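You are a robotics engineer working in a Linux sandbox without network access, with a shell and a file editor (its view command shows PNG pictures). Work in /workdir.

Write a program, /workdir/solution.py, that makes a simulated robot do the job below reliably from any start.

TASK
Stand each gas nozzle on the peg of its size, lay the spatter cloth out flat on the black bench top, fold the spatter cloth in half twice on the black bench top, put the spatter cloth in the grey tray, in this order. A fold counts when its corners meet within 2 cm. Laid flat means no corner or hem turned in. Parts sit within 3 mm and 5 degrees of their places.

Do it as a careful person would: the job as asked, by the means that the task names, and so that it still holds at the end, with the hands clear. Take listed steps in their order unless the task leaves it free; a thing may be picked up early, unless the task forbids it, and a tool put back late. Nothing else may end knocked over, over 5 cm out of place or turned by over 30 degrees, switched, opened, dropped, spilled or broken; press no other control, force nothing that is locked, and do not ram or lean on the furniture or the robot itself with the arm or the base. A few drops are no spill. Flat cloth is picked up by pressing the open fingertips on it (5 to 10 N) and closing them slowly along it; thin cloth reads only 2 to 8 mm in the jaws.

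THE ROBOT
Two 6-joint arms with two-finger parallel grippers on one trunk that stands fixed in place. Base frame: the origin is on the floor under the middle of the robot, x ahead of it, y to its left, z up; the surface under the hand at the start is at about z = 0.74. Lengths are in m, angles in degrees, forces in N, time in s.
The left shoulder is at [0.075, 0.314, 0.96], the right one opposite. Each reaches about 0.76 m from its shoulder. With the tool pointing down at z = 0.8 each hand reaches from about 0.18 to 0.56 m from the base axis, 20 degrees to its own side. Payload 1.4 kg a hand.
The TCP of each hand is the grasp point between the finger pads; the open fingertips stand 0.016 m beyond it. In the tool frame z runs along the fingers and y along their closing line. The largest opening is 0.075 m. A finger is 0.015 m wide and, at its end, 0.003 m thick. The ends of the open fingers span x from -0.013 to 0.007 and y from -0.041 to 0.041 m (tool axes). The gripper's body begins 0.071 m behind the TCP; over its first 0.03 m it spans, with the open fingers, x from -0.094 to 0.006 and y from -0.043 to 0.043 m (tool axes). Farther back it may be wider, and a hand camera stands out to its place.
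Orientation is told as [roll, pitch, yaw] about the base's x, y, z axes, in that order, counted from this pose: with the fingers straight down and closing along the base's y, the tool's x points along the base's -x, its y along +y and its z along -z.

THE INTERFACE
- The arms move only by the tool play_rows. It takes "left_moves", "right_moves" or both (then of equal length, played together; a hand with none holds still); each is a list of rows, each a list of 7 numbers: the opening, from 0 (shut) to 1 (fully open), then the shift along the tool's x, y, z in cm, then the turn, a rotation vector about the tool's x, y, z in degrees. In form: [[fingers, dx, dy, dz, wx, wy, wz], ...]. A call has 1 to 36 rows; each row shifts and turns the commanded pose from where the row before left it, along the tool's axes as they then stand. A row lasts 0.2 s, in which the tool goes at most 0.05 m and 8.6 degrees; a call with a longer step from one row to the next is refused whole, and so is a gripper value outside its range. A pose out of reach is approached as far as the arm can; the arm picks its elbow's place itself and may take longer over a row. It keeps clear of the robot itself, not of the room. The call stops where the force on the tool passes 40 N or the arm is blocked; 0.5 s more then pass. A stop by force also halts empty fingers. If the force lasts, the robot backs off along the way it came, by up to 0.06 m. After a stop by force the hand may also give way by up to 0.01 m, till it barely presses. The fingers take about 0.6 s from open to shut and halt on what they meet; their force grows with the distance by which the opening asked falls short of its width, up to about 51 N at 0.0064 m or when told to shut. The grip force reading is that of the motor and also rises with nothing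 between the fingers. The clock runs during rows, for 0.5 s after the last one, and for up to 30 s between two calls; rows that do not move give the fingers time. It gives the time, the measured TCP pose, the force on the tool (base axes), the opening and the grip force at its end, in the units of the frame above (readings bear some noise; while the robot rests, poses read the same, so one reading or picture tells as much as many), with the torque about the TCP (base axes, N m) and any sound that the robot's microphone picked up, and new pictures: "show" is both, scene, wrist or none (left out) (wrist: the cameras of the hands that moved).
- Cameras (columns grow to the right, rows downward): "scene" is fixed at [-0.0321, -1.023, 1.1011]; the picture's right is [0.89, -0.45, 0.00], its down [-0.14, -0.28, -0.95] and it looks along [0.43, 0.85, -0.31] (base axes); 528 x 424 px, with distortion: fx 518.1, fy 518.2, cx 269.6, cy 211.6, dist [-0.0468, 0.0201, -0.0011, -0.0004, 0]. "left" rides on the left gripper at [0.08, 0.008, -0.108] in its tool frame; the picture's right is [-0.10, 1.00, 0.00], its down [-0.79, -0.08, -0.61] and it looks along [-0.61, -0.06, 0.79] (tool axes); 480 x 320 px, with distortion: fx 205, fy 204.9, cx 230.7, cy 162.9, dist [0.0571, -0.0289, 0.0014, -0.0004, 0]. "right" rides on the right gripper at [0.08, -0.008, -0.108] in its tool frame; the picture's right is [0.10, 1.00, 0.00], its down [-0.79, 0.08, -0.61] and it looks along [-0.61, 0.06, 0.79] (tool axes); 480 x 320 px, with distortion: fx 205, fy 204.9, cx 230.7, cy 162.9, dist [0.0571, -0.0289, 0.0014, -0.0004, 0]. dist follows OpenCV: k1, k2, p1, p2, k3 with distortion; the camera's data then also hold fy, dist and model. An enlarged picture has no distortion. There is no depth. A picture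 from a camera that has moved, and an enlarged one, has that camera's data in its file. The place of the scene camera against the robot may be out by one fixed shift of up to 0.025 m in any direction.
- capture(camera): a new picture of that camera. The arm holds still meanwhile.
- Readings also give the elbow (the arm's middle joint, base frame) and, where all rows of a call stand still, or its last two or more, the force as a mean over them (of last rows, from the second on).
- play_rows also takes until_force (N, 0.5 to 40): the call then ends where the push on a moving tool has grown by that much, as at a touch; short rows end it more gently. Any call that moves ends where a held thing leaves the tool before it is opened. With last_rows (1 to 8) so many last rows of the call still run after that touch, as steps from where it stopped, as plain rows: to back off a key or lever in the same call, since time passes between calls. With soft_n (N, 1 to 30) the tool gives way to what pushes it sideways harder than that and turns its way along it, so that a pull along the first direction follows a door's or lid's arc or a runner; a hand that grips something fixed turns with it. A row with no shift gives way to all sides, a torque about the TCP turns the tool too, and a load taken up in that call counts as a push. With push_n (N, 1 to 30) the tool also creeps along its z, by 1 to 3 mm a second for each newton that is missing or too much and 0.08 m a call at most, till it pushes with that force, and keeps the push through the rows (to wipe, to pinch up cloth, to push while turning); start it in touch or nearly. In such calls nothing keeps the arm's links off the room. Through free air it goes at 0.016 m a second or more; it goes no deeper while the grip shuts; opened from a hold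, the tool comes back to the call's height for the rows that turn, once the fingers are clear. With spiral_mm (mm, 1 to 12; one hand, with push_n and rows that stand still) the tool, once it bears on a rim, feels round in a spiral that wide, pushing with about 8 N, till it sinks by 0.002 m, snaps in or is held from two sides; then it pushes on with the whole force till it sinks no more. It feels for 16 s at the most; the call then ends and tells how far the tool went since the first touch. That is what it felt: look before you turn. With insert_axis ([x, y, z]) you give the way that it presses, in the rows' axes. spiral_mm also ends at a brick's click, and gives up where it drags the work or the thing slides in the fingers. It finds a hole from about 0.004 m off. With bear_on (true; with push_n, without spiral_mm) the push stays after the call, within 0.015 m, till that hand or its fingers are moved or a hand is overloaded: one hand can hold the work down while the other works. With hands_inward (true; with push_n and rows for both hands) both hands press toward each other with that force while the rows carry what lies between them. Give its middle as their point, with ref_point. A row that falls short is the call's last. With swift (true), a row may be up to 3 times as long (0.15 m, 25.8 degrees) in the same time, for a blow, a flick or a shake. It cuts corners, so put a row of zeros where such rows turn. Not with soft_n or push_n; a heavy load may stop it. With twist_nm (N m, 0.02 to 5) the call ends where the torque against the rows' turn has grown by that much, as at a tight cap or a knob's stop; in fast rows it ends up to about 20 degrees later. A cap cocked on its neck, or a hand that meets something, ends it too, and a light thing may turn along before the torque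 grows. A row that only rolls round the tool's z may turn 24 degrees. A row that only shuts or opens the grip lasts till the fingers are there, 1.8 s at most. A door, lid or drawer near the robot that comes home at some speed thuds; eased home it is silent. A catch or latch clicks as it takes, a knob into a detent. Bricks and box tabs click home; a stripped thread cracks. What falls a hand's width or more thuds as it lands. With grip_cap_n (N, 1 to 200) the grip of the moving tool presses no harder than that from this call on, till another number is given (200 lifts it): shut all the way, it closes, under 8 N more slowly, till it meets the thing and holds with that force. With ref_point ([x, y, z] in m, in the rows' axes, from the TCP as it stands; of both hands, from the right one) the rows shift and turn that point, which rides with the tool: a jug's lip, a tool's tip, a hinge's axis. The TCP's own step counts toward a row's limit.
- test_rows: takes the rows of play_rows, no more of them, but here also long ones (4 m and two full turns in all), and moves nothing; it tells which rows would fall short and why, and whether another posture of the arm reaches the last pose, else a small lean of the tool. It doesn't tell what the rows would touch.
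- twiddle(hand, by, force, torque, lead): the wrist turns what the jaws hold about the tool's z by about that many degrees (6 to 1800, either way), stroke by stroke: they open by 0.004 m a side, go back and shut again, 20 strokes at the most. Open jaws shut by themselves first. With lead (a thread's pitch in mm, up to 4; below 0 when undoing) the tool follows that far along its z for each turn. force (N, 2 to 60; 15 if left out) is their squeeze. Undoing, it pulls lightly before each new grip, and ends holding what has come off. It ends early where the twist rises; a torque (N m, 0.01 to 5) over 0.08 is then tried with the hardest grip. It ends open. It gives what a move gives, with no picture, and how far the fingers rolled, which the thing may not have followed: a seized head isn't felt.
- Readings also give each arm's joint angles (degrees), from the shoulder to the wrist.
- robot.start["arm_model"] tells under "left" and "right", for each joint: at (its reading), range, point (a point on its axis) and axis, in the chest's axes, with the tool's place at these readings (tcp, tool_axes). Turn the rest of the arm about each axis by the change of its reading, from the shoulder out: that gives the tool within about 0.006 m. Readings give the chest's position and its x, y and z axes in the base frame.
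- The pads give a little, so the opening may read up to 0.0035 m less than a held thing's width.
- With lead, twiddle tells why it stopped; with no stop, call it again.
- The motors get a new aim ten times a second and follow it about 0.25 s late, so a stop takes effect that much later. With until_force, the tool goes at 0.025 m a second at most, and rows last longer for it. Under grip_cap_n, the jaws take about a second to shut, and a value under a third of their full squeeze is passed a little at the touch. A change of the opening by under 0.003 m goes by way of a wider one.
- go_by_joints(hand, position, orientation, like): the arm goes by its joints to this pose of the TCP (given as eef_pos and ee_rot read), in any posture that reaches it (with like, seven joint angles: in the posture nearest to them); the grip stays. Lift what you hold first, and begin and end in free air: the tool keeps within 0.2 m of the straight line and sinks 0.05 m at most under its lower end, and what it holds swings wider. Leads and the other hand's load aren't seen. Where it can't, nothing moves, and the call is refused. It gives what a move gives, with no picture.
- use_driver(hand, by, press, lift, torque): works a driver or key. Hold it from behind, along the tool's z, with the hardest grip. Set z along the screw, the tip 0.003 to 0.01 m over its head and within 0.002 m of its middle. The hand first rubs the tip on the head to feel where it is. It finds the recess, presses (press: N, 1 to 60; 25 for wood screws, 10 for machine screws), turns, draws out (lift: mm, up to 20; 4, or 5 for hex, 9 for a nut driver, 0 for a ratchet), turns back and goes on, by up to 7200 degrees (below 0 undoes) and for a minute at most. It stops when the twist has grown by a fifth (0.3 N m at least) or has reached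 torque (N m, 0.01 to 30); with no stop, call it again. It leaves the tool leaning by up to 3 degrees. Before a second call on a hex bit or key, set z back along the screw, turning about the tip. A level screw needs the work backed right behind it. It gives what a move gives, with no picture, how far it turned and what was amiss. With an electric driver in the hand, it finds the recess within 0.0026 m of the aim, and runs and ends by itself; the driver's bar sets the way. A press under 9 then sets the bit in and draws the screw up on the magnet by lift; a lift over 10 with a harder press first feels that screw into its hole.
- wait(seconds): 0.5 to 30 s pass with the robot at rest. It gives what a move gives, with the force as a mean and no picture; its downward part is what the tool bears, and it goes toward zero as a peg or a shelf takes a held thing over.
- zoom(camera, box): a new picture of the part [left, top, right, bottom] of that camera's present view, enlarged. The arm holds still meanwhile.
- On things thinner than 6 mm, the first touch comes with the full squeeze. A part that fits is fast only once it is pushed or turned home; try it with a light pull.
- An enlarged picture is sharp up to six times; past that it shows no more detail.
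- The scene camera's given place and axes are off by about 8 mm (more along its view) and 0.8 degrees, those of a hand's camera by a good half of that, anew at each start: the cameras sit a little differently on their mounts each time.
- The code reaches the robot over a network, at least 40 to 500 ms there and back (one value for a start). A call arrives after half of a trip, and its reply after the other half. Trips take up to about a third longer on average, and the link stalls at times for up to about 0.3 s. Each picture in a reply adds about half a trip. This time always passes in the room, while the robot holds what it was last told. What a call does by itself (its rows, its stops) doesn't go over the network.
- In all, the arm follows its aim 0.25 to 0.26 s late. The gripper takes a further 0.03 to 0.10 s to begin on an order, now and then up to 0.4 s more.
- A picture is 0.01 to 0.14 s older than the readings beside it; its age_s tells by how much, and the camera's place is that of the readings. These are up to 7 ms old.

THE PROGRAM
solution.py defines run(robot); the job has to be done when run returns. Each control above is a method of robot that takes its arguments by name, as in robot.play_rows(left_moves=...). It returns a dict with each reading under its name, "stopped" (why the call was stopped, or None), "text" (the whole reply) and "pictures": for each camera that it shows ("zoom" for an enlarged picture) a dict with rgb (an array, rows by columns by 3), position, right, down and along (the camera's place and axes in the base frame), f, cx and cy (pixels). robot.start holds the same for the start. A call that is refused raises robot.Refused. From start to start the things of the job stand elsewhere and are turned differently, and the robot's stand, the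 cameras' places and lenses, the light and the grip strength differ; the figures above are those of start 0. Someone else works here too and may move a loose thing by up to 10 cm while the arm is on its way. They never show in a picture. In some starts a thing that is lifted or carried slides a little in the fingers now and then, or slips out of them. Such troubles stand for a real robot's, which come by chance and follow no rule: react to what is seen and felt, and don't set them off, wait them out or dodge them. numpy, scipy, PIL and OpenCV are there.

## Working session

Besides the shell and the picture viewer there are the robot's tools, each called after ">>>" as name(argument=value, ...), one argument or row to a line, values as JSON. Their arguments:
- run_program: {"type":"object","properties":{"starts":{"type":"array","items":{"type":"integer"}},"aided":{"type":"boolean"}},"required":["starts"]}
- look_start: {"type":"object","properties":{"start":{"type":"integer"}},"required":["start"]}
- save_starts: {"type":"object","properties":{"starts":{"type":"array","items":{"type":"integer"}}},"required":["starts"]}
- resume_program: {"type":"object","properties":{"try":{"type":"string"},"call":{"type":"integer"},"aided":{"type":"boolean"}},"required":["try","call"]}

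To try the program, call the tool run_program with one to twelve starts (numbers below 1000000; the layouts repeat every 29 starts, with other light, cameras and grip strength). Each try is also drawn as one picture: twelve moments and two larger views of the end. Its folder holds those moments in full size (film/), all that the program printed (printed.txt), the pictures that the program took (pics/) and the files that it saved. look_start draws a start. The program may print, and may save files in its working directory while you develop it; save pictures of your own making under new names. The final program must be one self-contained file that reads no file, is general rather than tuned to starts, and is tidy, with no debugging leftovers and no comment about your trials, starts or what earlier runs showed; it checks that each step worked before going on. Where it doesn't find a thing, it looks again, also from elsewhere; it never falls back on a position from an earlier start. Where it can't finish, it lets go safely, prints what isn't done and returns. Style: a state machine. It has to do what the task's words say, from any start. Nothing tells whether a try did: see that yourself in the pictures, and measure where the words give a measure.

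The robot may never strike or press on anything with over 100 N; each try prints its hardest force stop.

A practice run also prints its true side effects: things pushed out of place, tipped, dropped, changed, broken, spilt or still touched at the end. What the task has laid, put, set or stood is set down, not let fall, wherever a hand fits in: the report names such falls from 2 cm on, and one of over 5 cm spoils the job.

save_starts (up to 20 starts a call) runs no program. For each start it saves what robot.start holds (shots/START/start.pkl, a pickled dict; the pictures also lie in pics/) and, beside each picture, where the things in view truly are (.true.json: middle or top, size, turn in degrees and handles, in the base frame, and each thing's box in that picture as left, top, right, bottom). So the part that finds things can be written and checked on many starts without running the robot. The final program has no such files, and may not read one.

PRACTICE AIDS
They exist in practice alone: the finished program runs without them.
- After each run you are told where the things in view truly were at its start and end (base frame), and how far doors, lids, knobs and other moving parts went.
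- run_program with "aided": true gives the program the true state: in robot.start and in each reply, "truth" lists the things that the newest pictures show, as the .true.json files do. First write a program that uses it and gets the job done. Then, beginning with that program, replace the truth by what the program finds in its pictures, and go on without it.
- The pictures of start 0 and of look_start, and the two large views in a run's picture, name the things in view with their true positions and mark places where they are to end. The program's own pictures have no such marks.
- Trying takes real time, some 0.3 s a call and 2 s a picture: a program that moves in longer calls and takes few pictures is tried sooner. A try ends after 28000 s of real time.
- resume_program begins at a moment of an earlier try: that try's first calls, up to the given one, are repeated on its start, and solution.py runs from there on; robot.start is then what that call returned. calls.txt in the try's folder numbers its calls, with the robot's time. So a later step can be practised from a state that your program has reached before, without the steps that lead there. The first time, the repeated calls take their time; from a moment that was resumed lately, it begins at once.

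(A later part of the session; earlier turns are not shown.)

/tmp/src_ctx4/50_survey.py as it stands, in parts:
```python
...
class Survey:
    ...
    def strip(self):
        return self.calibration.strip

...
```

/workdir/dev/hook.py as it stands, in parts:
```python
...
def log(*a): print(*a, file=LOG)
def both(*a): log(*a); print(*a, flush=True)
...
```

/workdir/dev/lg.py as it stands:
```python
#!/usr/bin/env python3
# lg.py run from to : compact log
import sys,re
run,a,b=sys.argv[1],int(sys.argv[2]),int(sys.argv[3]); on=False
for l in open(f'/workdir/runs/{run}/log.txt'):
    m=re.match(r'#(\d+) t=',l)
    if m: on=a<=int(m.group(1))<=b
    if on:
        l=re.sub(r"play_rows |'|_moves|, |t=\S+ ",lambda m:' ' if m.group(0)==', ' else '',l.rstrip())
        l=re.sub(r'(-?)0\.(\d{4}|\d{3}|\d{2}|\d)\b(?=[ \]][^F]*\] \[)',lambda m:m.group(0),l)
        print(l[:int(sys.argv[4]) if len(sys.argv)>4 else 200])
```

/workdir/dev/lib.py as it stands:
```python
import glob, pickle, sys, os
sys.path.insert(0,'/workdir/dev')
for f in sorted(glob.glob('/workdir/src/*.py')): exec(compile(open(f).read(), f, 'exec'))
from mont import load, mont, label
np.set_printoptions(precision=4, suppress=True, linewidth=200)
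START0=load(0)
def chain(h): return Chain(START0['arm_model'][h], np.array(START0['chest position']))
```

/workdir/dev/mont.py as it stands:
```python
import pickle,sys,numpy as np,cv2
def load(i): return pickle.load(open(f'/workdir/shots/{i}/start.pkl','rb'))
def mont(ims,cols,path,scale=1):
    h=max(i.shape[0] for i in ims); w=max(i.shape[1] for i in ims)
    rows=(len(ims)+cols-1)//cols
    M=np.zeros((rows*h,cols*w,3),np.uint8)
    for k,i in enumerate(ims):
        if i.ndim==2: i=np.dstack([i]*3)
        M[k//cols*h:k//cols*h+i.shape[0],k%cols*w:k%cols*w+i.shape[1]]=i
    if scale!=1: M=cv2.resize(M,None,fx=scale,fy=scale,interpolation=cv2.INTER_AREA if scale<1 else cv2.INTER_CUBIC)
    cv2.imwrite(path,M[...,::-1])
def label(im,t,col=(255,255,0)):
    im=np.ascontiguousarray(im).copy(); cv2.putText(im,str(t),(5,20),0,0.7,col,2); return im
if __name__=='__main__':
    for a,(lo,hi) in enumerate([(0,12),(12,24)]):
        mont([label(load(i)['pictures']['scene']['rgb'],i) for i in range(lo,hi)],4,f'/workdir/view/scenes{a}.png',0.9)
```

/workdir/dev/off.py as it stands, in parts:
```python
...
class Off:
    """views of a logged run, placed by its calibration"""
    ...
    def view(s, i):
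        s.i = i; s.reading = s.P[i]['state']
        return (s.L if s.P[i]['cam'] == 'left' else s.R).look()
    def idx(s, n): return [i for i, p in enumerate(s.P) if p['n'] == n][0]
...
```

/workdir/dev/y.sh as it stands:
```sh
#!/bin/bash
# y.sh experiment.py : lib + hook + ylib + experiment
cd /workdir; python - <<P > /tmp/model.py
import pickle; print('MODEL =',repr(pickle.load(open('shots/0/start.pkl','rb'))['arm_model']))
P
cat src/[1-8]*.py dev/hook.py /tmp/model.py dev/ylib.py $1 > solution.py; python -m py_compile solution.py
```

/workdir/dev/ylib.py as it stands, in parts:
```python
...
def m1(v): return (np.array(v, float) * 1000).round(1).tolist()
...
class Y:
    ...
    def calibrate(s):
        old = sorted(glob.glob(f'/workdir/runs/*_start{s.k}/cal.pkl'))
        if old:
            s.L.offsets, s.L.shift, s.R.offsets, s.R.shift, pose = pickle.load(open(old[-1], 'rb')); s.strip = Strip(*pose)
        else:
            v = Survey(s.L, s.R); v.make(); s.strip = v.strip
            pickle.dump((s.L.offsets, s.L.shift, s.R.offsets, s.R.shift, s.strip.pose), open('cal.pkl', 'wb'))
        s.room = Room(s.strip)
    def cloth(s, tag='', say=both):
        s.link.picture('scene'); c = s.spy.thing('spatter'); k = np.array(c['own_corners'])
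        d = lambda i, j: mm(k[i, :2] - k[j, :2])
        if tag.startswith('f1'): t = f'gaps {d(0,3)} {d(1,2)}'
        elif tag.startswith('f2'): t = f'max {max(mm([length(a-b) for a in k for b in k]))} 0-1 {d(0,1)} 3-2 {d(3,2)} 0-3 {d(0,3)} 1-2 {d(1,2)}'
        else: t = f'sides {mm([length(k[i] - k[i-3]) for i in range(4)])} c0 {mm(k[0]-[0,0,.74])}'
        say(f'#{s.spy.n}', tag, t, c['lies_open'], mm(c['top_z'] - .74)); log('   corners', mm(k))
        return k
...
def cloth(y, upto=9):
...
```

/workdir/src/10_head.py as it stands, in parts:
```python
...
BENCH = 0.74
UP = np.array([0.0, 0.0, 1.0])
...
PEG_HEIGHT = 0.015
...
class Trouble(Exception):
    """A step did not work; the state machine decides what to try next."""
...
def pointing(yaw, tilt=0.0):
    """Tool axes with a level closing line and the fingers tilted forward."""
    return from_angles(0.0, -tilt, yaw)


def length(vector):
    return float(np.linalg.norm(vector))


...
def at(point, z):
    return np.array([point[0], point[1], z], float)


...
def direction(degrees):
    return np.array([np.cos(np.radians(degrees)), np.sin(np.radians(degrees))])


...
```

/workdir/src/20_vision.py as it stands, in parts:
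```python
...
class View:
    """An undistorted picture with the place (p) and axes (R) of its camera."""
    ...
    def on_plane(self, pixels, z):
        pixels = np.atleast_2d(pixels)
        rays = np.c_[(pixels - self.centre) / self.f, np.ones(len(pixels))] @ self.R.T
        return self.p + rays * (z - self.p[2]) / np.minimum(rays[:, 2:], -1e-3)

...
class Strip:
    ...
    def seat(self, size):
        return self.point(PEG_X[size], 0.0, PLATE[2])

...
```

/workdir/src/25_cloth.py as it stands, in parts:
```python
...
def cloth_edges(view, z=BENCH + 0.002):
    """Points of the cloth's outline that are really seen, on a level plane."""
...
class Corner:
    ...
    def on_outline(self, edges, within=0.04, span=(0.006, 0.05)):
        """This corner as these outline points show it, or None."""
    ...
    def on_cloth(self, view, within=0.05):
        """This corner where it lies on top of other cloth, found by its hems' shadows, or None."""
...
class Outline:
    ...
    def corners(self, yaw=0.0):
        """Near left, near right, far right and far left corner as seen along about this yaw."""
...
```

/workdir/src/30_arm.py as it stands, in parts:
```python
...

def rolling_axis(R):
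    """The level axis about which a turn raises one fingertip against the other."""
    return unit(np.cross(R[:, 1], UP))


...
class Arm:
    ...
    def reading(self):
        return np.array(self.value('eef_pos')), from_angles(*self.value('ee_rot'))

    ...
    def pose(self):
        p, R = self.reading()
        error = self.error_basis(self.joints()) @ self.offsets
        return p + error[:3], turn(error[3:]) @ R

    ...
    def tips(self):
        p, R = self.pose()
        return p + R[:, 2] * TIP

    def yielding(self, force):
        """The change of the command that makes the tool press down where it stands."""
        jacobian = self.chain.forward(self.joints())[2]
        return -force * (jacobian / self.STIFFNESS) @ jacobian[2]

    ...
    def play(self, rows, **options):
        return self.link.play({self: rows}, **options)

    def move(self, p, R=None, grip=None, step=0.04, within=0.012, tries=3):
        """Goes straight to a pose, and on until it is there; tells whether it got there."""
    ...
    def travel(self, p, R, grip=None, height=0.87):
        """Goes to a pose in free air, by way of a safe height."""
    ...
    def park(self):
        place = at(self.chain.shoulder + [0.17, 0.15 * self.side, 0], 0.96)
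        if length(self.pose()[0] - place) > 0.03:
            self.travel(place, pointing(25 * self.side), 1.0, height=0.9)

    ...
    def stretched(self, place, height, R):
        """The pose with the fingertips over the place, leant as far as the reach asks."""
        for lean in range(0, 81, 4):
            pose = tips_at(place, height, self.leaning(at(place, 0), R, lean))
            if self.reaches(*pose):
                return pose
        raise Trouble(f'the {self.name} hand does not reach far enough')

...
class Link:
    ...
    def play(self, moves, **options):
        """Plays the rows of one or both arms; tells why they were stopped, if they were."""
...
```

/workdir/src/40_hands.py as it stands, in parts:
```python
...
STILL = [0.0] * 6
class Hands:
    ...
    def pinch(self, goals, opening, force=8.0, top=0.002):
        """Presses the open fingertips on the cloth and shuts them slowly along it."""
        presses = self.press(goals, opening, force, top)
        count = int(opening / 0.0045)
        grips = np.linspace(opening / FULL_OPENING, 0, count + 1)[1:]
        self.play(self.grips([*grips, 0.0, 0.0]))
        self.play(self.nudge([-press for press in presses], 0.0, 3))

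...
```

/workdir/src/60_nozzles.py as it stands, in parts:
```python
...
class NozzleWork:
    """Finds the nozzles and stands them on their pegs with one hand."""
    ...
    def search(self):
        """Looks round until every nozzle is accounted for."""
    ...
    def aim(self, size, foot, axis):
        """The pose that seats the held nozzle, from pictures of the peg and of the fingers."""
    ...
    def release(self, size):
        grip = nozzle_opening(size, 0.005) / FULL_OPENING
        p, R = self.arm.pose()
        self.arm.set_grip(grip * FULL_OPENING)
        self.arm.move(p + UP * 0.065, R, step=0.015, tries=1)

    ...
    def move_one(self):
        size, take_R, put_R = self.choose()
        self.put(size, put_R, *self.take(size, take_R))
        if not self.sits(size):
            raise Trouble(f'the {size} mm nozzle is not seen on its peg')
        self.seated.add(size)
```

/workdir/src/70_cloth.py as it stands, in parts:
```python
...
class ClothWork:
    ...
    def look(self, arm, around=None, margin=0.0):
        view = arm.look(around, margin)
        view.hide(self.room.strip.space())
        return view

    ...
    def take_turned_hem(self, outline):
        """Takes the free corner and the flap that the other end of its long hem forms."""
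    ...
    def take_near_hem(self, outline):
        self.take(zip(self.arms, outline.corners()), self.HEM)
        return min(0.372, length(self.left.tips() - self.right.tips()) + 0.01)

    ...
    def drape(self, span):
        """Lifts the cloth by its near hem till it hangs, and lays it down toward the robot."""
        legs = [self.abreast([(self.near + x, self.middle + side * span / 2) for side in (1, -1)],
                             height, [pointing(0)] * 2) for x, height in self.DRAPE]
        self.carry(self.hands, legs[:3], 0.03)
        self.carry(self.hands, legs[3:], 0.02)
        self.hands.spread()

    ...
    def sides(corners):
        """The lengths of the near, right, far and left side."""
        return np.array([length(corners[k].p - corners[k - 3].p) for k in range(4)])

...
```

```bash
cd /workdir; cat src/70_cloth.py
```

```text
# ---------------------------------------------------------------- working the cloth

class Pinch:
    """How a corner is taken: the jaws' opening and where they are set against its hems."""

    def __init__(self, opening, along, inward, layers=1):
        self.opening, self.along, self.inward, self.layers = opening, along, inward, layers
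        self.top = 0.0015 * layers

    def place(self, corner):
        return corner.inside(self.along, self.inward)

    def goal(self, arm, corner):
        """Both fingertips on the cloth, closing along the first hem."""
        place = self.place(corner)
        return place, arm.tilted(place, wrapped(heading(corner.ways[0]) + 90, 180))

    def holds(self, arm):
        return arm.width > 0.0009


class FlapPinch(Pinch):
    """For a corner that lies on top of other cloth."""


class EdgePinch(Pinch):
    """One fingertip on the bench and one on the cloth, closing across the first hem."""

    def __init__(self, opening, along, bite, layers=1, tilt=0):
        super().__init__(opening, along, bite - opening / 2, layers)
        self.top, self.tilt = self.top / 2, tilt

    def goal(self, arm, corner):
        place, way = self.place(corner), corner.ways[0]
        inward = across(way) * np.sign(across(way) @ corner.ways[1])
        R = arm.tilted(place, heading(way), self.tilt)
        slope = 2 * self.top / self.opening * np.sign(R[:2, 1] @ inward)
        return place, turn(rolling_axis(R) * slope) @ R

    def holds(self, arm):
        return arm.width > 0.0004 + 0.0025 * (self.layers - 1)


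class ClothWork:
    """Lays the cloth flat, folds it and puts it in the tray."""

    HEM = Pinch(0.045, 0.033, 0.013)
    FLAP = FlapPinch(0.045, 0.031, 0.011, layers=2)
    FIRST_FOLD = EdgePinch(0.038, 0.016, 0.022)
    SECOND_FOLD = EdgePinch(0.045, 0.018, 0.027, layers=2, tilt=25)
    PACKET = EdgePinch(0.052, 0.0, 0.035, layers=4)

    def __init__(self, left, right, room):
        self.left, self.right, self.room = left, right, room
        self.arms = (left, right)
        self.hands = Hands(left, right)
        self.near = max(0.225, room.strip.point(-PLATE[0] / 2)[0] - 0.007)
        self.middle = room.strip.p[1] - 0.275

    # ---- looking

    def look(self, arm, around=None, margin=0.0):
        view = arm.look(around, margin)
        view.hide(self.room.strip.space())
        return view

    def find_tray(self):
        for x, y, yaw in ((0.08, -0.28, -80), (0.0, -0.42, 0), (0.1, -0.1, -80), (0.15, -0.5, -20)):
            view = self.right.look_from([self.near + x, self.middle + y, 1.01], yaw, 0.0)
            self.room.add(view)
            tray = Tray(view)
            if tray.found:
                self.room.tray = tray
                return
        raise Trouble('the tray is not to be seen')

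    def overview(self):
        """The cloth's outline as the left camera sees it."""
        self.right.park()
        views = []
        for x, y, yaw in ((0.03, 0.0, 0), (0.12, 0.1, -25), (0.1, -0.08, 20), (0.05, 0.25, -60)):
            self.left.look_from([self.near + x, max(self.middle, -0.06) + y, 0.99], yaw, 0.0)
            views.append(self.look(self.left))
            self.room.add(views[-1])
            outline = Outline(views)
            if outline.found and outline.whole:
                break
        if not outline.found:
            raise Trouble('the cloth is not to be seen')
        return outline

    def find_corner(self, arm, guess, pinch):
        view = self.look(arm, [at(guess.p, BENCH)], 0.09)
        if isinstance(pinch, FlapPinch):
            return guess.on_cloth(view)
        return guess.on_outline(cloth_edges(view, BENCH + pinch.top), 0.05)

    # ---- taking hold

    def take(self, corners, pinch):
        """Pinches the cloth at a corner for each arm named; gives the corners as they lay."""
        corners, todo = dict(corners), list(corners)
        for attempt in range(3):
            hands = Hands(*todo)
            hands.hover([pinch.goal(arm, corners[arm]) for arm in todo], 0.075, pinch.opening)
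            for arm in todo:
                corners[arm] = self.find_corner(arm, corners[arm], pinch)
                if corners[arm] is None:
                    raise Trouble('a corner of the cloth is not where it was')
            hands.pinch([pinch.goal(arm, corners[arm]) for arm in todo], pinch.opening,
                        8.0 + attempt, pinch.top)
            todo = [arm for arm in todo if not pinch.holds(arm)]
            if not todo:
                return corners
            Hands(*todo).let_go(pinch.opening, 0.04)
        raise Trouble('the fingers get no hold on the cloth')

    def carry(self, hands, legs, step=0.025):
        hands.go(legs, 0.0, step)
        if min(arm.width for arm in hands.arms) < 0.0004:
            raise Trouble('the cloth has slipped out')

    def abreast(self, places, height, axes):
        """Poses with the fingertips over two places, both tilted forward as far as reach asks."""
        for tilt in range(0, 91, 5):
            forward = turn([0, -np.radians(tilt), 0])
            poses = [tips_at(place, height, forward @ R) for place, R in zip(places, axes)]
            if all(arm.reaches(*pose) for arm, pose in zip(self.arms, poses)):
                return poses
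        raise Trouble('the hands do not reach far enough')

    # ---- laying flat

    def choose_place(self):
        """Picks the place for the flat cloth that leaves the most room round it."""
        clearance = self.room.clearances()

        def worth(y):
            sides = round_trip(rectangle((self.near + SHORT / 2 - 0.015, y), 0, SHORT - 0.03, LONG))
            return min(clearance(sides).min(), 0.04) - 0.05 * abs(y)

        self.middle = max(self.room.strip.p[1] - np.arange(0.24, 0.34, 0.004), key=worth)

    def take_turned_hem(self, outline):
        """Takes the free corner and the flap that the other end of its long hem forms."""
        found = outline.long_hem()
        if found is None:
            raise Trouble('the cloth shows no corner')
        free, flap = found
        flap = Corner(flap.p, flap.ways[::-1])
        first, second = self.arms if flap.p[1] > free.p[1] else self.arms[::-1]
        self.take({first: flap}, self.FLAP)
        place, R = first.tips(), first.pose()[1]
        aside = first.stretched(free.inside(0.32, 0.08), 0.12, pointing(heading(rolling_axis(R)) / 2))
        self.carry(Hands(first), [[tips_at(place, 0.045, R)], [aside]], 0.02)
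        self.take({second: free}, self.HEM)
        Hands(second).rise(0.06, 0.0)
        return 0.362

    def take_near_hem(self, outline):
        self.take(zip(self.arms, outline.corners()), self.HEM)
        return min(0.372, length(self.left.tips() - self.right.tips()) + 0.01)

    DRAPE = [(0.12, 0.2), (0.22, 0.34), (0.35, 0.34), (0.35, 0.3), (0.22, 0.16), (0.1, 0.05), (0.013, 0.01)]

    def drape(self, span):
        """Lifts the cloth by its near hem till it hangs, and lays it down toward the robot."""
        legs = [self.abreast([(self.near + x, self.middle + side * span / 2) for side in (1, -1)],
                             height, [pointing(0)] * 2) for x, height in self.DRAPE]
        self.carry(self.hands, legs[:3], 0.03)
        self.carry(self.hands, legs[3:], 0.02)
        self.hands.spread()

    def lay_flat(self, outline):
        self.choose_place()
        open_out = outline.area > 0.75 * LONG * SHORT
        self.drape(self.take_near_hem(outline) if open_out else self.take_turned_hem(outline))

    @staticmethod
    def sides(corners):
        """The lengths of the near, right, far and left side."""
        return np.array([length(corners[k].p - corners[k - 3].p) for k in range(4)])

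    def is_flat(self, outline):
        corners = outline.corners()
        return (np.all(self.sides(corners) > np.array([LONG, SHORT] * 2) - 0.014)
                and max(corner.blunt for corner in corners) < 0.009)

    # ---- folding

    def far_corners(self, guesses, within, layers):
        found = []
        for arm, guess in zip(self.arms, guesses):
            view = self.look(arm, [at(guess.p, BENCH)], 0.03 + within)
            edges = cloth_edges(view, BENCH + 0.0015 * layers)
            found.append(guess.on_outline(edges, within, (0.005, 0.035)) or guess)
        return found

    APEX, SHORT_OF, END_HEIGHT = (0.005, 0.01), 0.005, 0.015

    def fold(self, corners, pinch, depth, draw):
        """Lays the near corners on the far ones; first draws the far ones nearer if asked to."""
        near = self.take(zip(self.arms, corners), pinch)
        far = [corners[3], corners[2]]
        far = [Corner(end.p + near[arm].p - start.p, end.ways)
               for arm, start, end in zip(self.arms, corners, far)]
        starts = [arm.tips()[:2] for arm in self.arms]
        insets = [(start - near[arm].p) @ near[arm].ways[0] for arm, start in zip(self.arms, starts)]
        used = pinch.inward + pinch.opening / 2
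        apex = depth / 2 - used + self.APEX[1]

        def leg(places, height):
            yaw = heading(across(places[1] - places[0]))
            return self.abreast(places, height, [pointing(yaw - 90 * arm.side, pinch.tilt)
                                                 for arm in self.arms])

        def before_far(distance):
            ahead = unit(across(far[1].p - far[0].p))
            return np.array([corner.p - ahead * distance - across(ahead) * inset * arm.side
                             for arm, corner, inset in zip(self.arms, far, insets)])

        starts = np.array(starts)
        top = before_far(depth / 2 - self.APEX[0])
        if draw:
            top = starts + (top - starts) * 0.1
        self.carry(self.hands, [leg(starts + (top - starts) * share, height) for share, height
                                in ((0.03, 0.02), (0.5, 0.55 * apex), (1.0, apex))], 0.02)
        if draw:
            far = [Corner(corner.inside(0, 0.12), corner.ways) for corner in far]
            far = self.far_corners(far, 0.1, pinch.layers)
            self.carry(self.hands, [leg(before_far(depth / 2 - self.APEX[0]), apex)], 0.02)
        far = self.far_corners(far, 0.05, pinch.layers)
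        self.note = dict(used=depth - np.array([(c.p - s) @ -c.ways[1] for c, s in zip(far, starts)]), insets=insets, far=[c.p for c in far])
        rest = depth / 2 - used
        self.carry(self.hands, [leg(before_far(used + 0.75 * rest), 0.85 * apex),
                                leg(before_far(used + 0.045), 0.055)], 0.015)
        far = self.far_corners(far, 0.03, pinch.layers)
        self.note['far2'] = [c.p for c in far]
        end = leg(before_far(used + self.SHORT_OF), self.END_HEIGHT)
        self.carry(self.hands, [end], 0.012)
        self.carry(self.hands, [end], 0.012)
        self.hands.let_go(0.03)

    def turn_round(self, corners):
        """Turns the once folded cloth on the bench till its long side points ahead."""
        clearance = self.room.clearances()
        start = np.mean([corner.p for corner in corners], axis=0)
        start_yaw = heading(corners[1].p + corners[2].p - corners[0].p - corners[3].p)

        def room(middle, yaw):
            return min(clearance(round_trip(rectangle(middle, yaw, LONG, SHORT / 2))).min(), 0.025)

        ends = [(np.array([self.near + 0.02, y]) + direction(yaw) * LONG / 2, yaw)
                for y in self.middle + np.arange(-0.2, 0.1, 0.01) for yaw in range(-15, 16, 5)]
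        end, end_yaw = max(ends, key=lambda o: room(*o) - 4e-4 * abs(o[1]) - 0.03 * abs(o[0][1]))
        offsets = np.mgrid[-4:3, -4:9].reshape(2, -1).T * 0.01
        legs = []
        for share in np.linspace(0, 1, 8):
            middle, yaw = start + (end - start) * share, start_yaw + (end_yaw - start_yaw) * share
            if 0 < share < 1:
                middle = middle + max(offsets, key=lambda o: room(middle + o, yaw) - 0.3 * length(o))
            places = [middle - direction(yaw) * self.SPAN * arm.side for arm in self.arms]
            axes = [arm.leaning(at(place, 0), pointing(yaw + 45 - 45 * arm.side), 20 * share)
                    for arm, place in zip(self.arms, places)]
            legs.append([(place, arm.stretched(place, 0.0, R)[1])
                         for arm, place, R in zip(self.arms, places, axes)])
        self.hands.slide(legs, 0.003)

    SPAN = 0.125

    # ---- into the tray

    def packet(self):
        """The folded cloth's corners as the right camera sees them, starting at its right side."""
        self.left.park()
        tray = self.room.tray
        self.right.look_from(at(tray.p - tray.way * 0.26 - [0.13, 0], 0.96), 0, 0.0)
        outline = Outline([self.look(self.right)], BENCH + 0.005)
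        if not outline.found:
            raise Trouble('the cloth is not to be seen')
        return outline.corners(90)

    def line_up(self, corners):
        """Slides the folded cloth in line with the tray; tells whether that was needed."""
        tray = self.room.tray
        middle = np.mean([corner.p for corner in corners], axis=0)
        edge = (corners[0].p + corners[1].p) / 2
        wanted = (tray.p - edge) @ across(tray.way) / across(tray.way)[0]
        shift = np.clip(wanted, self.near + 0.1 - middle[0], self.near + 0.25 - middle[0])
        if abs(shift) < 0.03:
            return False
        places = np.linspace(middle, middle + [shift, 0], 3) + [0.03 * np.sign(shift), 0]
        R = self.right.tilted(places[places[:, 0].argmax()], 0)
        Hands(self.right).slide([[(place, R)] for place in places], 0.006)
        return True

    def put_in_tray(self, corners):
        """Draws the folded cloth by the middle of its right side low over the tray's rim."""
        arm, tray, pinch = self.right, self.room.tray, self.PACKET
        hands, way = Hands(arm), unit(corners[1].p - corners[0].p)
        edge = Corner((corners[0].p + corners[1].p) / 2, [way, across(way)])
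        for attempt in range(3):
            hands.hover([pinch.goal(arm, edge)], 0.075, pinch.opening)
            edges = cloth_edges(self.look(arm, [at(edge.p, BENCH)], 0.07), BENCH + 0.005)
            along, inward = ((edges - edge.p) @ np.array(edge.ways).T).T
            inward = inward[(np.abs(along) < 0.015) & (np.abs(inward) < 0.05)]
            if len(inward) == 0:
                raise Trouble('the folded cloth is not where it was')
            edge.p = edge.inside(0, np.median(inward))
            hands.pinch([pinch.goal(arm, edge)], pinch.opening, 8.0 + attempt, pinch.top)
            if pinch.holds(arm):
                break
            hands.let_go(pinch.opening, 0.04)
        else:
            raise Trouble('the fingers get no hold on the folded cloth')
        legs = [[tips_at(arm.tips(), 0.035, arm.pose()[1])]]
        legs += [[arm.stretched(tray.p + tray.way * far, height, pointing(tray.yaw))]
                 for far, height in ((-0.16, 0.075), (0.03, 0.08), (0.08, 0.05), (0.08, 0.02))]
        self.carry(hands, legs[:3])
        self.carry(hands, legs[3:], 0.015)
        hands.let_go(0.03, 0.14)
```

```bash
cd /workdir; cat dev/off.py; cat dev/pk.py; ls runs | tail -12; python dev/pk.py a 2 1 runs/036_start14=#20 runs/036_start14=0:3 2>&1 | tail -3; python dev/lg.py runs/036_start14 1 22 170
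```

```text
exec(open('/workdir/dev/lib.py').read())
class FakeRobot: pass
class Off:
    """views of a logged run, placed by its calibration"""
    def __init__(s, run):
        s.P = pickle.load(open(f'/workdir/runs/{run}/log.pkl', 'rb')); s.k = int(run.split('start')[-1])
        s.robot = FakeRobot(); s.robot.start = dict(s.P[0]['state'], arm_model=START0['arm_model']); s.model = START0['arm_model']
        s.i = 0; s.reading = s.P[0]['state']; s.L = Arm(s, 'left')
        s.i = 1; s.reading = s.P[1]['state']; s.R = Arm(s, 'right')
        f = f'/workdir/runs/{run}/cal.pkl'
        if not os.path.exists(f): f = sorted(glob.glob(f'/workdir/runs/*_start{s.k}/cal.pkl'))[-1]
        s.L.offsets, s.L.shift, s.R.offsets, s.R.shift, pose = pickle.load(open(f, 'rb')); s.strip = Strip(*pose)
    def picture(s, cam, box=None): return s.P[s.i]
    def view(s, i):
        s.i = i; s.reading = s.P[i]['state']
        return (s.L if s.P[i]['cam'] == 'left' else s.R).look()
    def idx(s, n): return [i for i, p in enumerate(s.P) if p['n'] == n][0]
    def thing(s, name, i=None):
        order = range(len(s.P)) if i is None else list(range(i % len(s.P), -1, -1)) + list(range(len(s.P)))
        for j in order:
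            for t in s.P[j]['truth'] or []:
                if t['name'].startswith(name) and not (name == 'grey' and 'top' in t): return t
def mm(v): return (np.array(v) * 1000).round().astype(int).tolist()
def top(im): return np.ascontiguousarray(im[::-1, ::-1])
#!/usr/bin/env python3
# pk.py out cols scale run:idx,idx,... (indices into log.pkl pictures, negative ok; 'all' or a:b)
import sys,pickle,cv2,glob
sys.path.insert(0,'/workdir/dev')
from mont import mont,label
out,cols,sc=sys.argv[1],int(sys.argv[2]),float(sys.argv[3]); ims=[]
for a in sys.argv[4:]:
    run,sel=a.split('=')
    P=pickle.load(open(f'/workdir/runs/{run}/log.pkl','rb'))
    if ':' in sel: lo,hi=sel.split(':'); S=P[int(lo or 0):int(hi) if hi else None]
    elif sel[0]=='#': S=[p for p in P if p['n'] in map(int,sel[1:].split(','))]
    else: S=[P[int(i)] for i in sel.split(',')]
    for p in S:
        im=p['rgb']
        if im.shape[0]!=320: im=cv2.resize(im,(int(im.shape[1]*320/im.shape[0]),320),interpolation=cv2.INTER_AREA)
        ims.append(label(im.copy(),f"{run.split('start')[-1]} #{p['n']} {p['cam'][0]}"))
mont(ims,cols,f'/workdir/view/{out}.png',sc)
035_start6
035_start9
036_start1
036_start14
036_start16
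036_start17
036_start2
036_start24
036_start3
036_start5
036_start6
036_start9
    P=pickle.load(open(f'/workdir/runs/{run}/log.pkl','rb'))
                  ~~~~^^^^^^^^^^^^^^^^^^^^^^^^^^^^^^^^^^^^^
FileNotFoundError: [Errno 2] No such file or directory: '/workdir/runs/runs/036_start14/log.pkl'Traceback (most recent call last):
  File "/workdir/dev/lg.py", line 5, in <module>
    for l in open(f'/workdir/runs/{run}/log.txt'):
             ~~~~^^^^^^^^^^^^^^^^^^^^^^^^^^^^^^^^
FileNotFoundError: [Errno 2] No such file or directory: '/workdir/runs/runs/036_start14/log.txt'
```

View /workdir/start0/pics/000_scene.png

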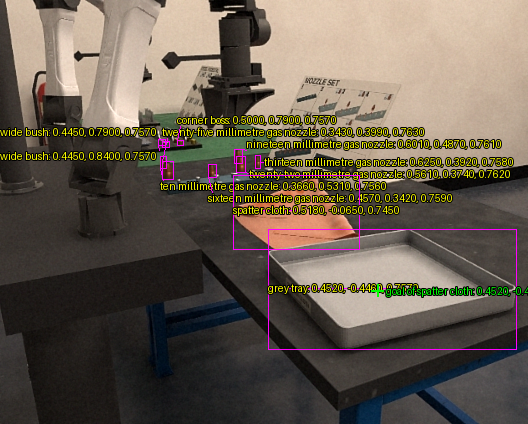

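```bash
cd /workdir; cat > /tmp/a.py <<'E'
exec(open('/workdir/dev/off.py').read())
v=View(START0['pictures']['scene'])
for z in (.86,.88,.9,.92):
    print(z, v.on_plane([[100,236],[201,250],[163,203],[0,290]],z)[:,:2].round(3).tolist())
o=Off('036_start14'); w=o.view(o.idx(20)); print(w.p, w.tool_p)
E
python /tmp/a.py; python dev/pk.py a 2 1 036_start14=#20 036_start14=0:3; python dev/lg.py 036_start14 1 22 150
```

```text
0.86 [[0.053, -0.361], [0.154, -0.465], [0.166, -0.256], [-0.064, -0.474]]
0.88 [[0.046, -0.416], [0.139, -0.511], [0.149, -0.32], [-0.062, -0.52]]
0.9 [[0.039, -0.471], [0.123, -0.558], [0.133, -0.383], [-0.059, -0.565]]
0.92 [[0.032, -0.526], [0.108, -0.604], [0.116, -0.447], [-0.056, -0.611]]
[ 0.1097 -0.1498  0.9344] [ 0.1876 -0.1516  0.829 ]
#1 capture {camera: left}
#2 capture {camera: right}
#3 {left: 4} | l [0.2374 0.4589 0.961] [0.0 -1.7 23.1] F[-0.4 0.1 0.7] w0.075 0.1
#4 {right: 13} | r [0.3124 -0.2489 1.0126] [0.7 1.3 -82.7] F[0.9 0.3 -0.2] w0.0 35.4
#5 capture {camera: right}
#6 {right: 8} | r [0.2281 -0.4494 0.9631] [0.9 1.4 -28.9] F[0.9 1.4 1.1] w0.075 0.1
#7 {left: 10} | l [0.2604 0.0264 0.9957] [-3.1 -0.9 -1.7] F[-1.3 1.7 -1.6] w0.0 39.0
#8 capture {camera: left}
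#9 capture {camera: left}
#10 {left: 9} | l [0.3203 -0.0112 0.8343] [-1.6 -1.1 -50.9] F[-2.0 2.8 -0.2] w0.0448 0.1
#11 zoom {camera: left box: [74 37 329 207]}
#12 {left: 2} | l [0.3178 0.0132 0.794] [-1.4 -1.0 -47.5] F[1.9 -1.9 -0.6] w0.0448 0.1
#13 {left: 2} | l [0.3232 0.012 0.7833] [-1.6 -3.5 -46.7] F[0.5 -0.4 0.0] w0.0448 0.0
#14 {left: 1} | l [0.3188 0.0162 0.774] [-1.6 -2.0 -46.8] F[-1.5 1.0 1.2] w0.0448 0.1
#15 {left: 12} | l [0.3192 0.016 0.7588] [-1.6 -1.7 -46.9] F[-1.6 0.2 7.2] w0.0448 0.1
#16 {left: 12} | l [0.3187 0.0175 0.7585] [-1.5 -1.2 -46.9] F[-0.8 -0.1 8.0] w0.0026 12.9
#17 {left: 3} | l [0.3186 0.0179 0.7598] [-1.5 -1.1 -46.9] F[0.2 0.8 2.6] w0.0026 12.3
#17 pinch [(l 2.6)]
   tips off [[-1 2 1]]
#18 {left: 10} | l [0.2829 0.127 0.8732] [-1.6 -1.1 -25.0] F[1.8 -0.7 0.1] w0.0025 12.3
#19 {right: 11} | r [0.1939 -0.1487 0.8311] [2.7 2.0 -6.0] F[2.0 0.3 -0.1] w0.045 0.0
#20 zoom {camera: right box: [48 0 335 191]}
#20 TROUBLE a corner of the cloth is not where it was
Traceback (most recent call last):
  File "solution.py" line 1863 in run
    try: go(y)
         ~~^^^
  File "solution.py" line 1909 in go
    else: cloth(y)
          ~~~~~^^^
  File "solution.py" line 1895 in cloth
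    W.lay_flat(O); y.cloth(laid)
    ~~~~~~~~~~^^^
  File "solution.py" line 1629 in lay_flat
    self.drape(self.take_near_hem(outline) if open_out else self.take_turned_hem(outline))
                                                            ~~~~~~~~~~~~~~~~~~~~^^^^^^^^^
  File "solution.py" line 1608 in take_turned_hem
    self.take({second: free} self.HEM)
    ~~~~~~~~~^^^^^^^^^^^^^^^^^^^^^^^^^^
  File "solution.py" line 1561 in take
    raise Trouble(a corner of the cloth is not where it was)
<run_path>.Trouble: a corner of the cloth is not where it was

real 95
```

View /workdir/view/a.png

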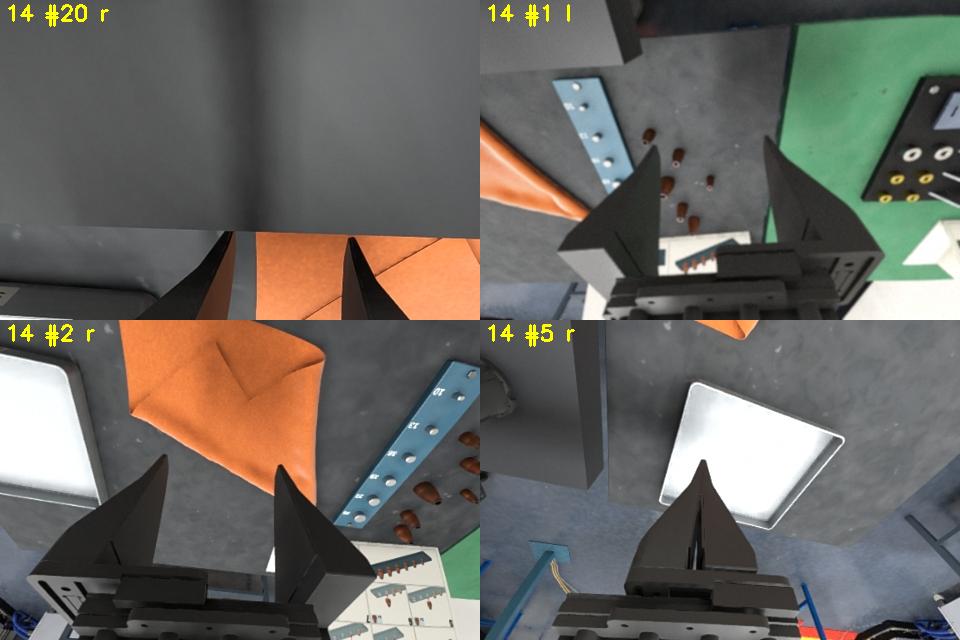

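```bash
cd /workdir; cat > /tmp/a.py <<'E'
exec(open('/workdir/dev/off.py').read())
o=Off('036_start14'); w=o.view(o.idx(5)); 
for z in (.80,.82,.84,.85,.86,.88):
    print(z, w.on_plane([[97,5],[110,165],[116,5],[123,153]],z)[:,:2].round(3).tolist())
w=o.view(o.idx(20))
for z in (.84,.85,.86,.88): print(z,w.on_plane([[5,226],[470,238]],z)[:,:2].round(3).tolist())
E
python /tmp/a.py
python - <<'E'
import re
p='/workdir/src/70_cloth.py'; s=open(p).read()
s=s.replace('''        view = self.look(arm, [at(guess.p, BENCH)], 0.09)
        if isinstance(pinch, FlapPinch):
            return guess.on_cloth(view)
        return guess.on_outline(cloth_edges(view, BENCH + pinch.top), 0.05)
''','''        """The corner as seen from where the hand is, else from the sides."""
        for yaw in (None, -70 * arm.side, 0, 70 * arm.side):
            if yaw is None and not clear_of_stand(arm.camera(), guess.p - [0.02, 0]):
                continue
            if yaw is not None:
                place = [max(guess.p[0], 0.27), guess.p[1] + 0.02 * np.sign(yaw)]
                arm.travel(*arm.stretched(place, 0.11, pointing(yaw)), height=0.86)
            corner = pinch.find(self.look(arm, [at(guess.p, BENCH)], 0.09), guess)
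            if corner is not None:
                return corner
        raise Trouble('a corner of the cloth is not where it was')
''')
s=s.replace('''        corners, todo = dict(corners), list(corners)
''','''        corners = dict(corners)
        todo = list(corners)
''')
s=s.replace('''                if corners[arm] is None:
                    raise Trouble('a corner of the cloth is not where it was')
''','')
s=s.replace('''    def holds(self, arm):
        return arm.width > 0.0009


class FlapPinch(Pinch):
    """For a corner that lies on top of other cloth."""
''','''    def find(self, view, guess):
        return guess.on_outline(cloth_edges(view, BENCH + self.top), 0.05)

    def holds(self, arm):
        return arm.width > 0.0009


class FlapPinch(Pinch):
    """For a corner that lies on top of other cloth."""

    def find(self, view, guess):
        return guess.on_cloth(view)
''')
s=s.replace('''        return 0.362
''','''        return 0.362, [0.035 * (arm is first) for arm in self.arms]
''')
s=s.replace("self.right.tips()) + 0.01)","self.right.tips()) + 0.01), [0.0, 0.0]")
s=s.replace("def drape(self, span):","def drape(self, span, leads):")
s=s.replace('''[(self.near + x, self.middle + side * span / 2) for side in (1, -1)],
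''','''[(self.near + x + lead * (height < 0.2), self.middle + arm.side * span / 2)
                              for arm, lead in zip(self.arms, leads)],
''')
s=s.replace("self.drape(self.take_near_hem(outline) if open_out else self.take_turned_hem(outline))","self.drape(*(self.take_near_hem if open_out else self.take_turned_hem)(outline))")
open(p,'w').write(s)
p='/workdir/src/30_arm.py'; s=open(p).read()
s=s.replace('''    def yielding(self''','''    def camera(self):
        p, R = self.pose()
        return p + R @ (self.mount_p - self.shift)

    def yielding(self''')
s=s.replace('''def rolling_axis(R)''','''def clear_of_stand(eye, place):
    """Whether the robot's stand leaves the view of this place on the bench free."""
    share = (STAND[1] - BENCH) / max(eye[2] - BENCH, 0.01)
    return place[0] + (eye[0] - place[0]) * share > STAND[0]


def rolling_axis(R)''')
s=s.replace('''            p, R = self.pose()
            lens.p, lens.R = p + R @ (self.mount_p - self.shift), R @ self.mount_R
''','''            lens.p, lens.R = self.camera(), self.pose()[1] @ self.mount_R
''')
open(p,'w').write(s)
p='/workdir/src/10_head.py'; s=open(p).read()
s=s.replace("UP = np","STAND = (0.165, 0.85)  # the front edge of the robot's own table: x, z\nUP = np",1)
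open(p,'w').write(s)
E
cat > dev/y2.py <<'E'
def shift_rows(arm, v, n=1, grip=0.0):
    R = arm.reading()[1]
    return [[grip, *(R.T @ np.array(v) * 100 / n), 0, 0, 0]] * n
def err(home): return y.L.pose()[0] - home
def bounce(home, R):
    arm = y.L; T = []
    arm.move(home + UP * (PEG_HEIGHT + .012), R, step=.005, tries=1)
    arm.move(home + UP * (PEG_HEIGHT + .003), R, step=.003, tries=1)
    for k in range(5):
        e = err(home + UP * (PEG_HEIGHT + .003)); T.append(m1(e[:2]))
        if length(e[:2]) < .0005 and k: break
        arm.play(shift_rows(arm, UP * .015 - e, 2) + shift_rows(arm, [0,0,0]) + shift_rows(arm, -UP * .015, 4))
    e = err(home + UP * (PEG_HEIGHT + .003))
    arm.play(shift_rows(arm, UP * .015 - e, 2) + shift_rows(arm, [0,0,0]) + shift_rows(arm, -UP * .026, 7))
    log('   bounce', T)
    return f'{length(e[:2])*1000:.1f}/{len(T)}'
def land(home, R, off):
    arm = y.L
    for h in (.01, .003, -.004): arm.move(home + off + UP * (PEG_HEIGHT + h), R, step=.004, tries=1)
    return err(home)
def wiggle(home, R, rmax=.007):
    arm = y.L; n = 35
    r = rmax * np.minimum(np.arange(n + 1) / 14, (n - np.arange(n + 1)) / 21); a = np.arange(n + 1) * 2 * np.pi / 7
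    pts = np.c_[r * np.cos(a), r * np.sin(a), -.004 * np.minimum(np.arange(n + 1) / 4, 1)]
    arm.play(sum([shift_rows(arm, d) for d in np.diff(pts, axis=0)], []))
def seatit(home, R):
    arm = y.L; e = err(home)
    if e[2] < PEG_HEIGHT - .002:
        arm.play(shift_rows(arm, -UP * (e[2] + .001), 4))
    return err(home)[2]
def insert(N, home, R, size, foot, axis):
    arm = y.L; out = []; rng = np.random.default_rng(size + y.k)
    for m in 'ABC':
        n0 = y.spy.n
        if m == 'A': t = bounce(home, R)
        else:
            e = land(home, R, at(direction(rng.uniform(0, 360)) * .003, 0)); t = f'{length(e[:2])*1000:.1f}'
            if e[2] < PEG_HEIGHT - .002: t += 'in'
            elif m == 'B': wiggle(home, R)
            else: arm.play([[0.0, *STILL]] * 3, push_n=8, spiral_mm=10, insert_axis=[float(v) for v in R.T @ -UP]); t += f"s{y.spy.last['text'].count('x')*0}"
        z0 = err(home)[2]; z = seatit(home, R)
        out.append(f'{m}{t} z{z0*1000:.0f},{z*1000:.0f}'); log('   ', out[-1], m1(err(home)))
        if m != 'C' or z > .007:
            arm.move(home + UP * (PEG_HEIGHT + .018), R, step=.008, within=.004, tries=2); N.holds(size)
            home, R = N.aim(size, foot, axis)
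    if z > .007: out.append('A' + bounce(home, R)); z = seatit(home, R); out.append(f'{z*1000:.0f}')
    both(size, f't{round(np.degrees(np.arccos(-R[2,2])))}', ' '.join(out))
    return True
def put(N, size, R, foot, axis):
    arm = N.arm; home = N.strip.seat(size) - R @ foot
    arm.travel(home + UP * 0.065, R, height=0.84); N.holds(size)
    arm.move(home + UP * (PEG_HEIGHT + 0.018), R, step=0.015, within=0.004, tries=2)
    home, R = N.aim(size, foot, axis)
    insert(N, home, R, size, foot, axis); N.release(size)
def nozzles2(y):
    NozzleWork.put = put
    N = NozzleWork(y.L, y.strip, y.room); y.R.park(); N.search()
    for _ in range(7):
        if len(N.seated) == 6: break
        try:
            if not N.loose: N.search()
            if not N.loose: break
            N.move_one()
        except Trouble as t:
            both(f"#{y.spy.n}", 'TROUBLE', t); N.search()
    y.L.park()
def go(y):
    y.calibrate()
    if y.k in (2, 6, 20, 26): nozzles2(y)
    else: cloth(y)
E
dev/y.sh dev/y2.py
```

```text
0.8 [[0.138, -0.217], [0.136, -0.476], [0.16, -0.21], [0.162, -0.439]]
0.82 [[0.148, -0.214], [0.146, -0.457], [0.169, -0.208], [0.17, -0.422]]
0.84 [[0.158, -0.211], [0.156, -0.437], [0.177, -0.205], [0.178, -0.404]]
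0.85 [[0.163, -0.209], [0.161, -0.427], [0.181, -0.204], [0.182, -0.396]]
0.86 [[0.168, -0.208], [0.166, -0.417], [0.185, -0.202], [0.186, -0.387]]
0.88 [[0.177, -0.204], [0.176, -0.398], [0.194, -0.2], [0.195, -0.37]]
0.84 [[0.168, -0.239], [0.166, -0.094]]
0.85 [[0.162, -0.23], [0.16, -0.1]]
0.86 [[0.156, -0.22], [0.154, -0.106]]
0.88 [[0.144, -0.201], [0.142, -0.118]]
```

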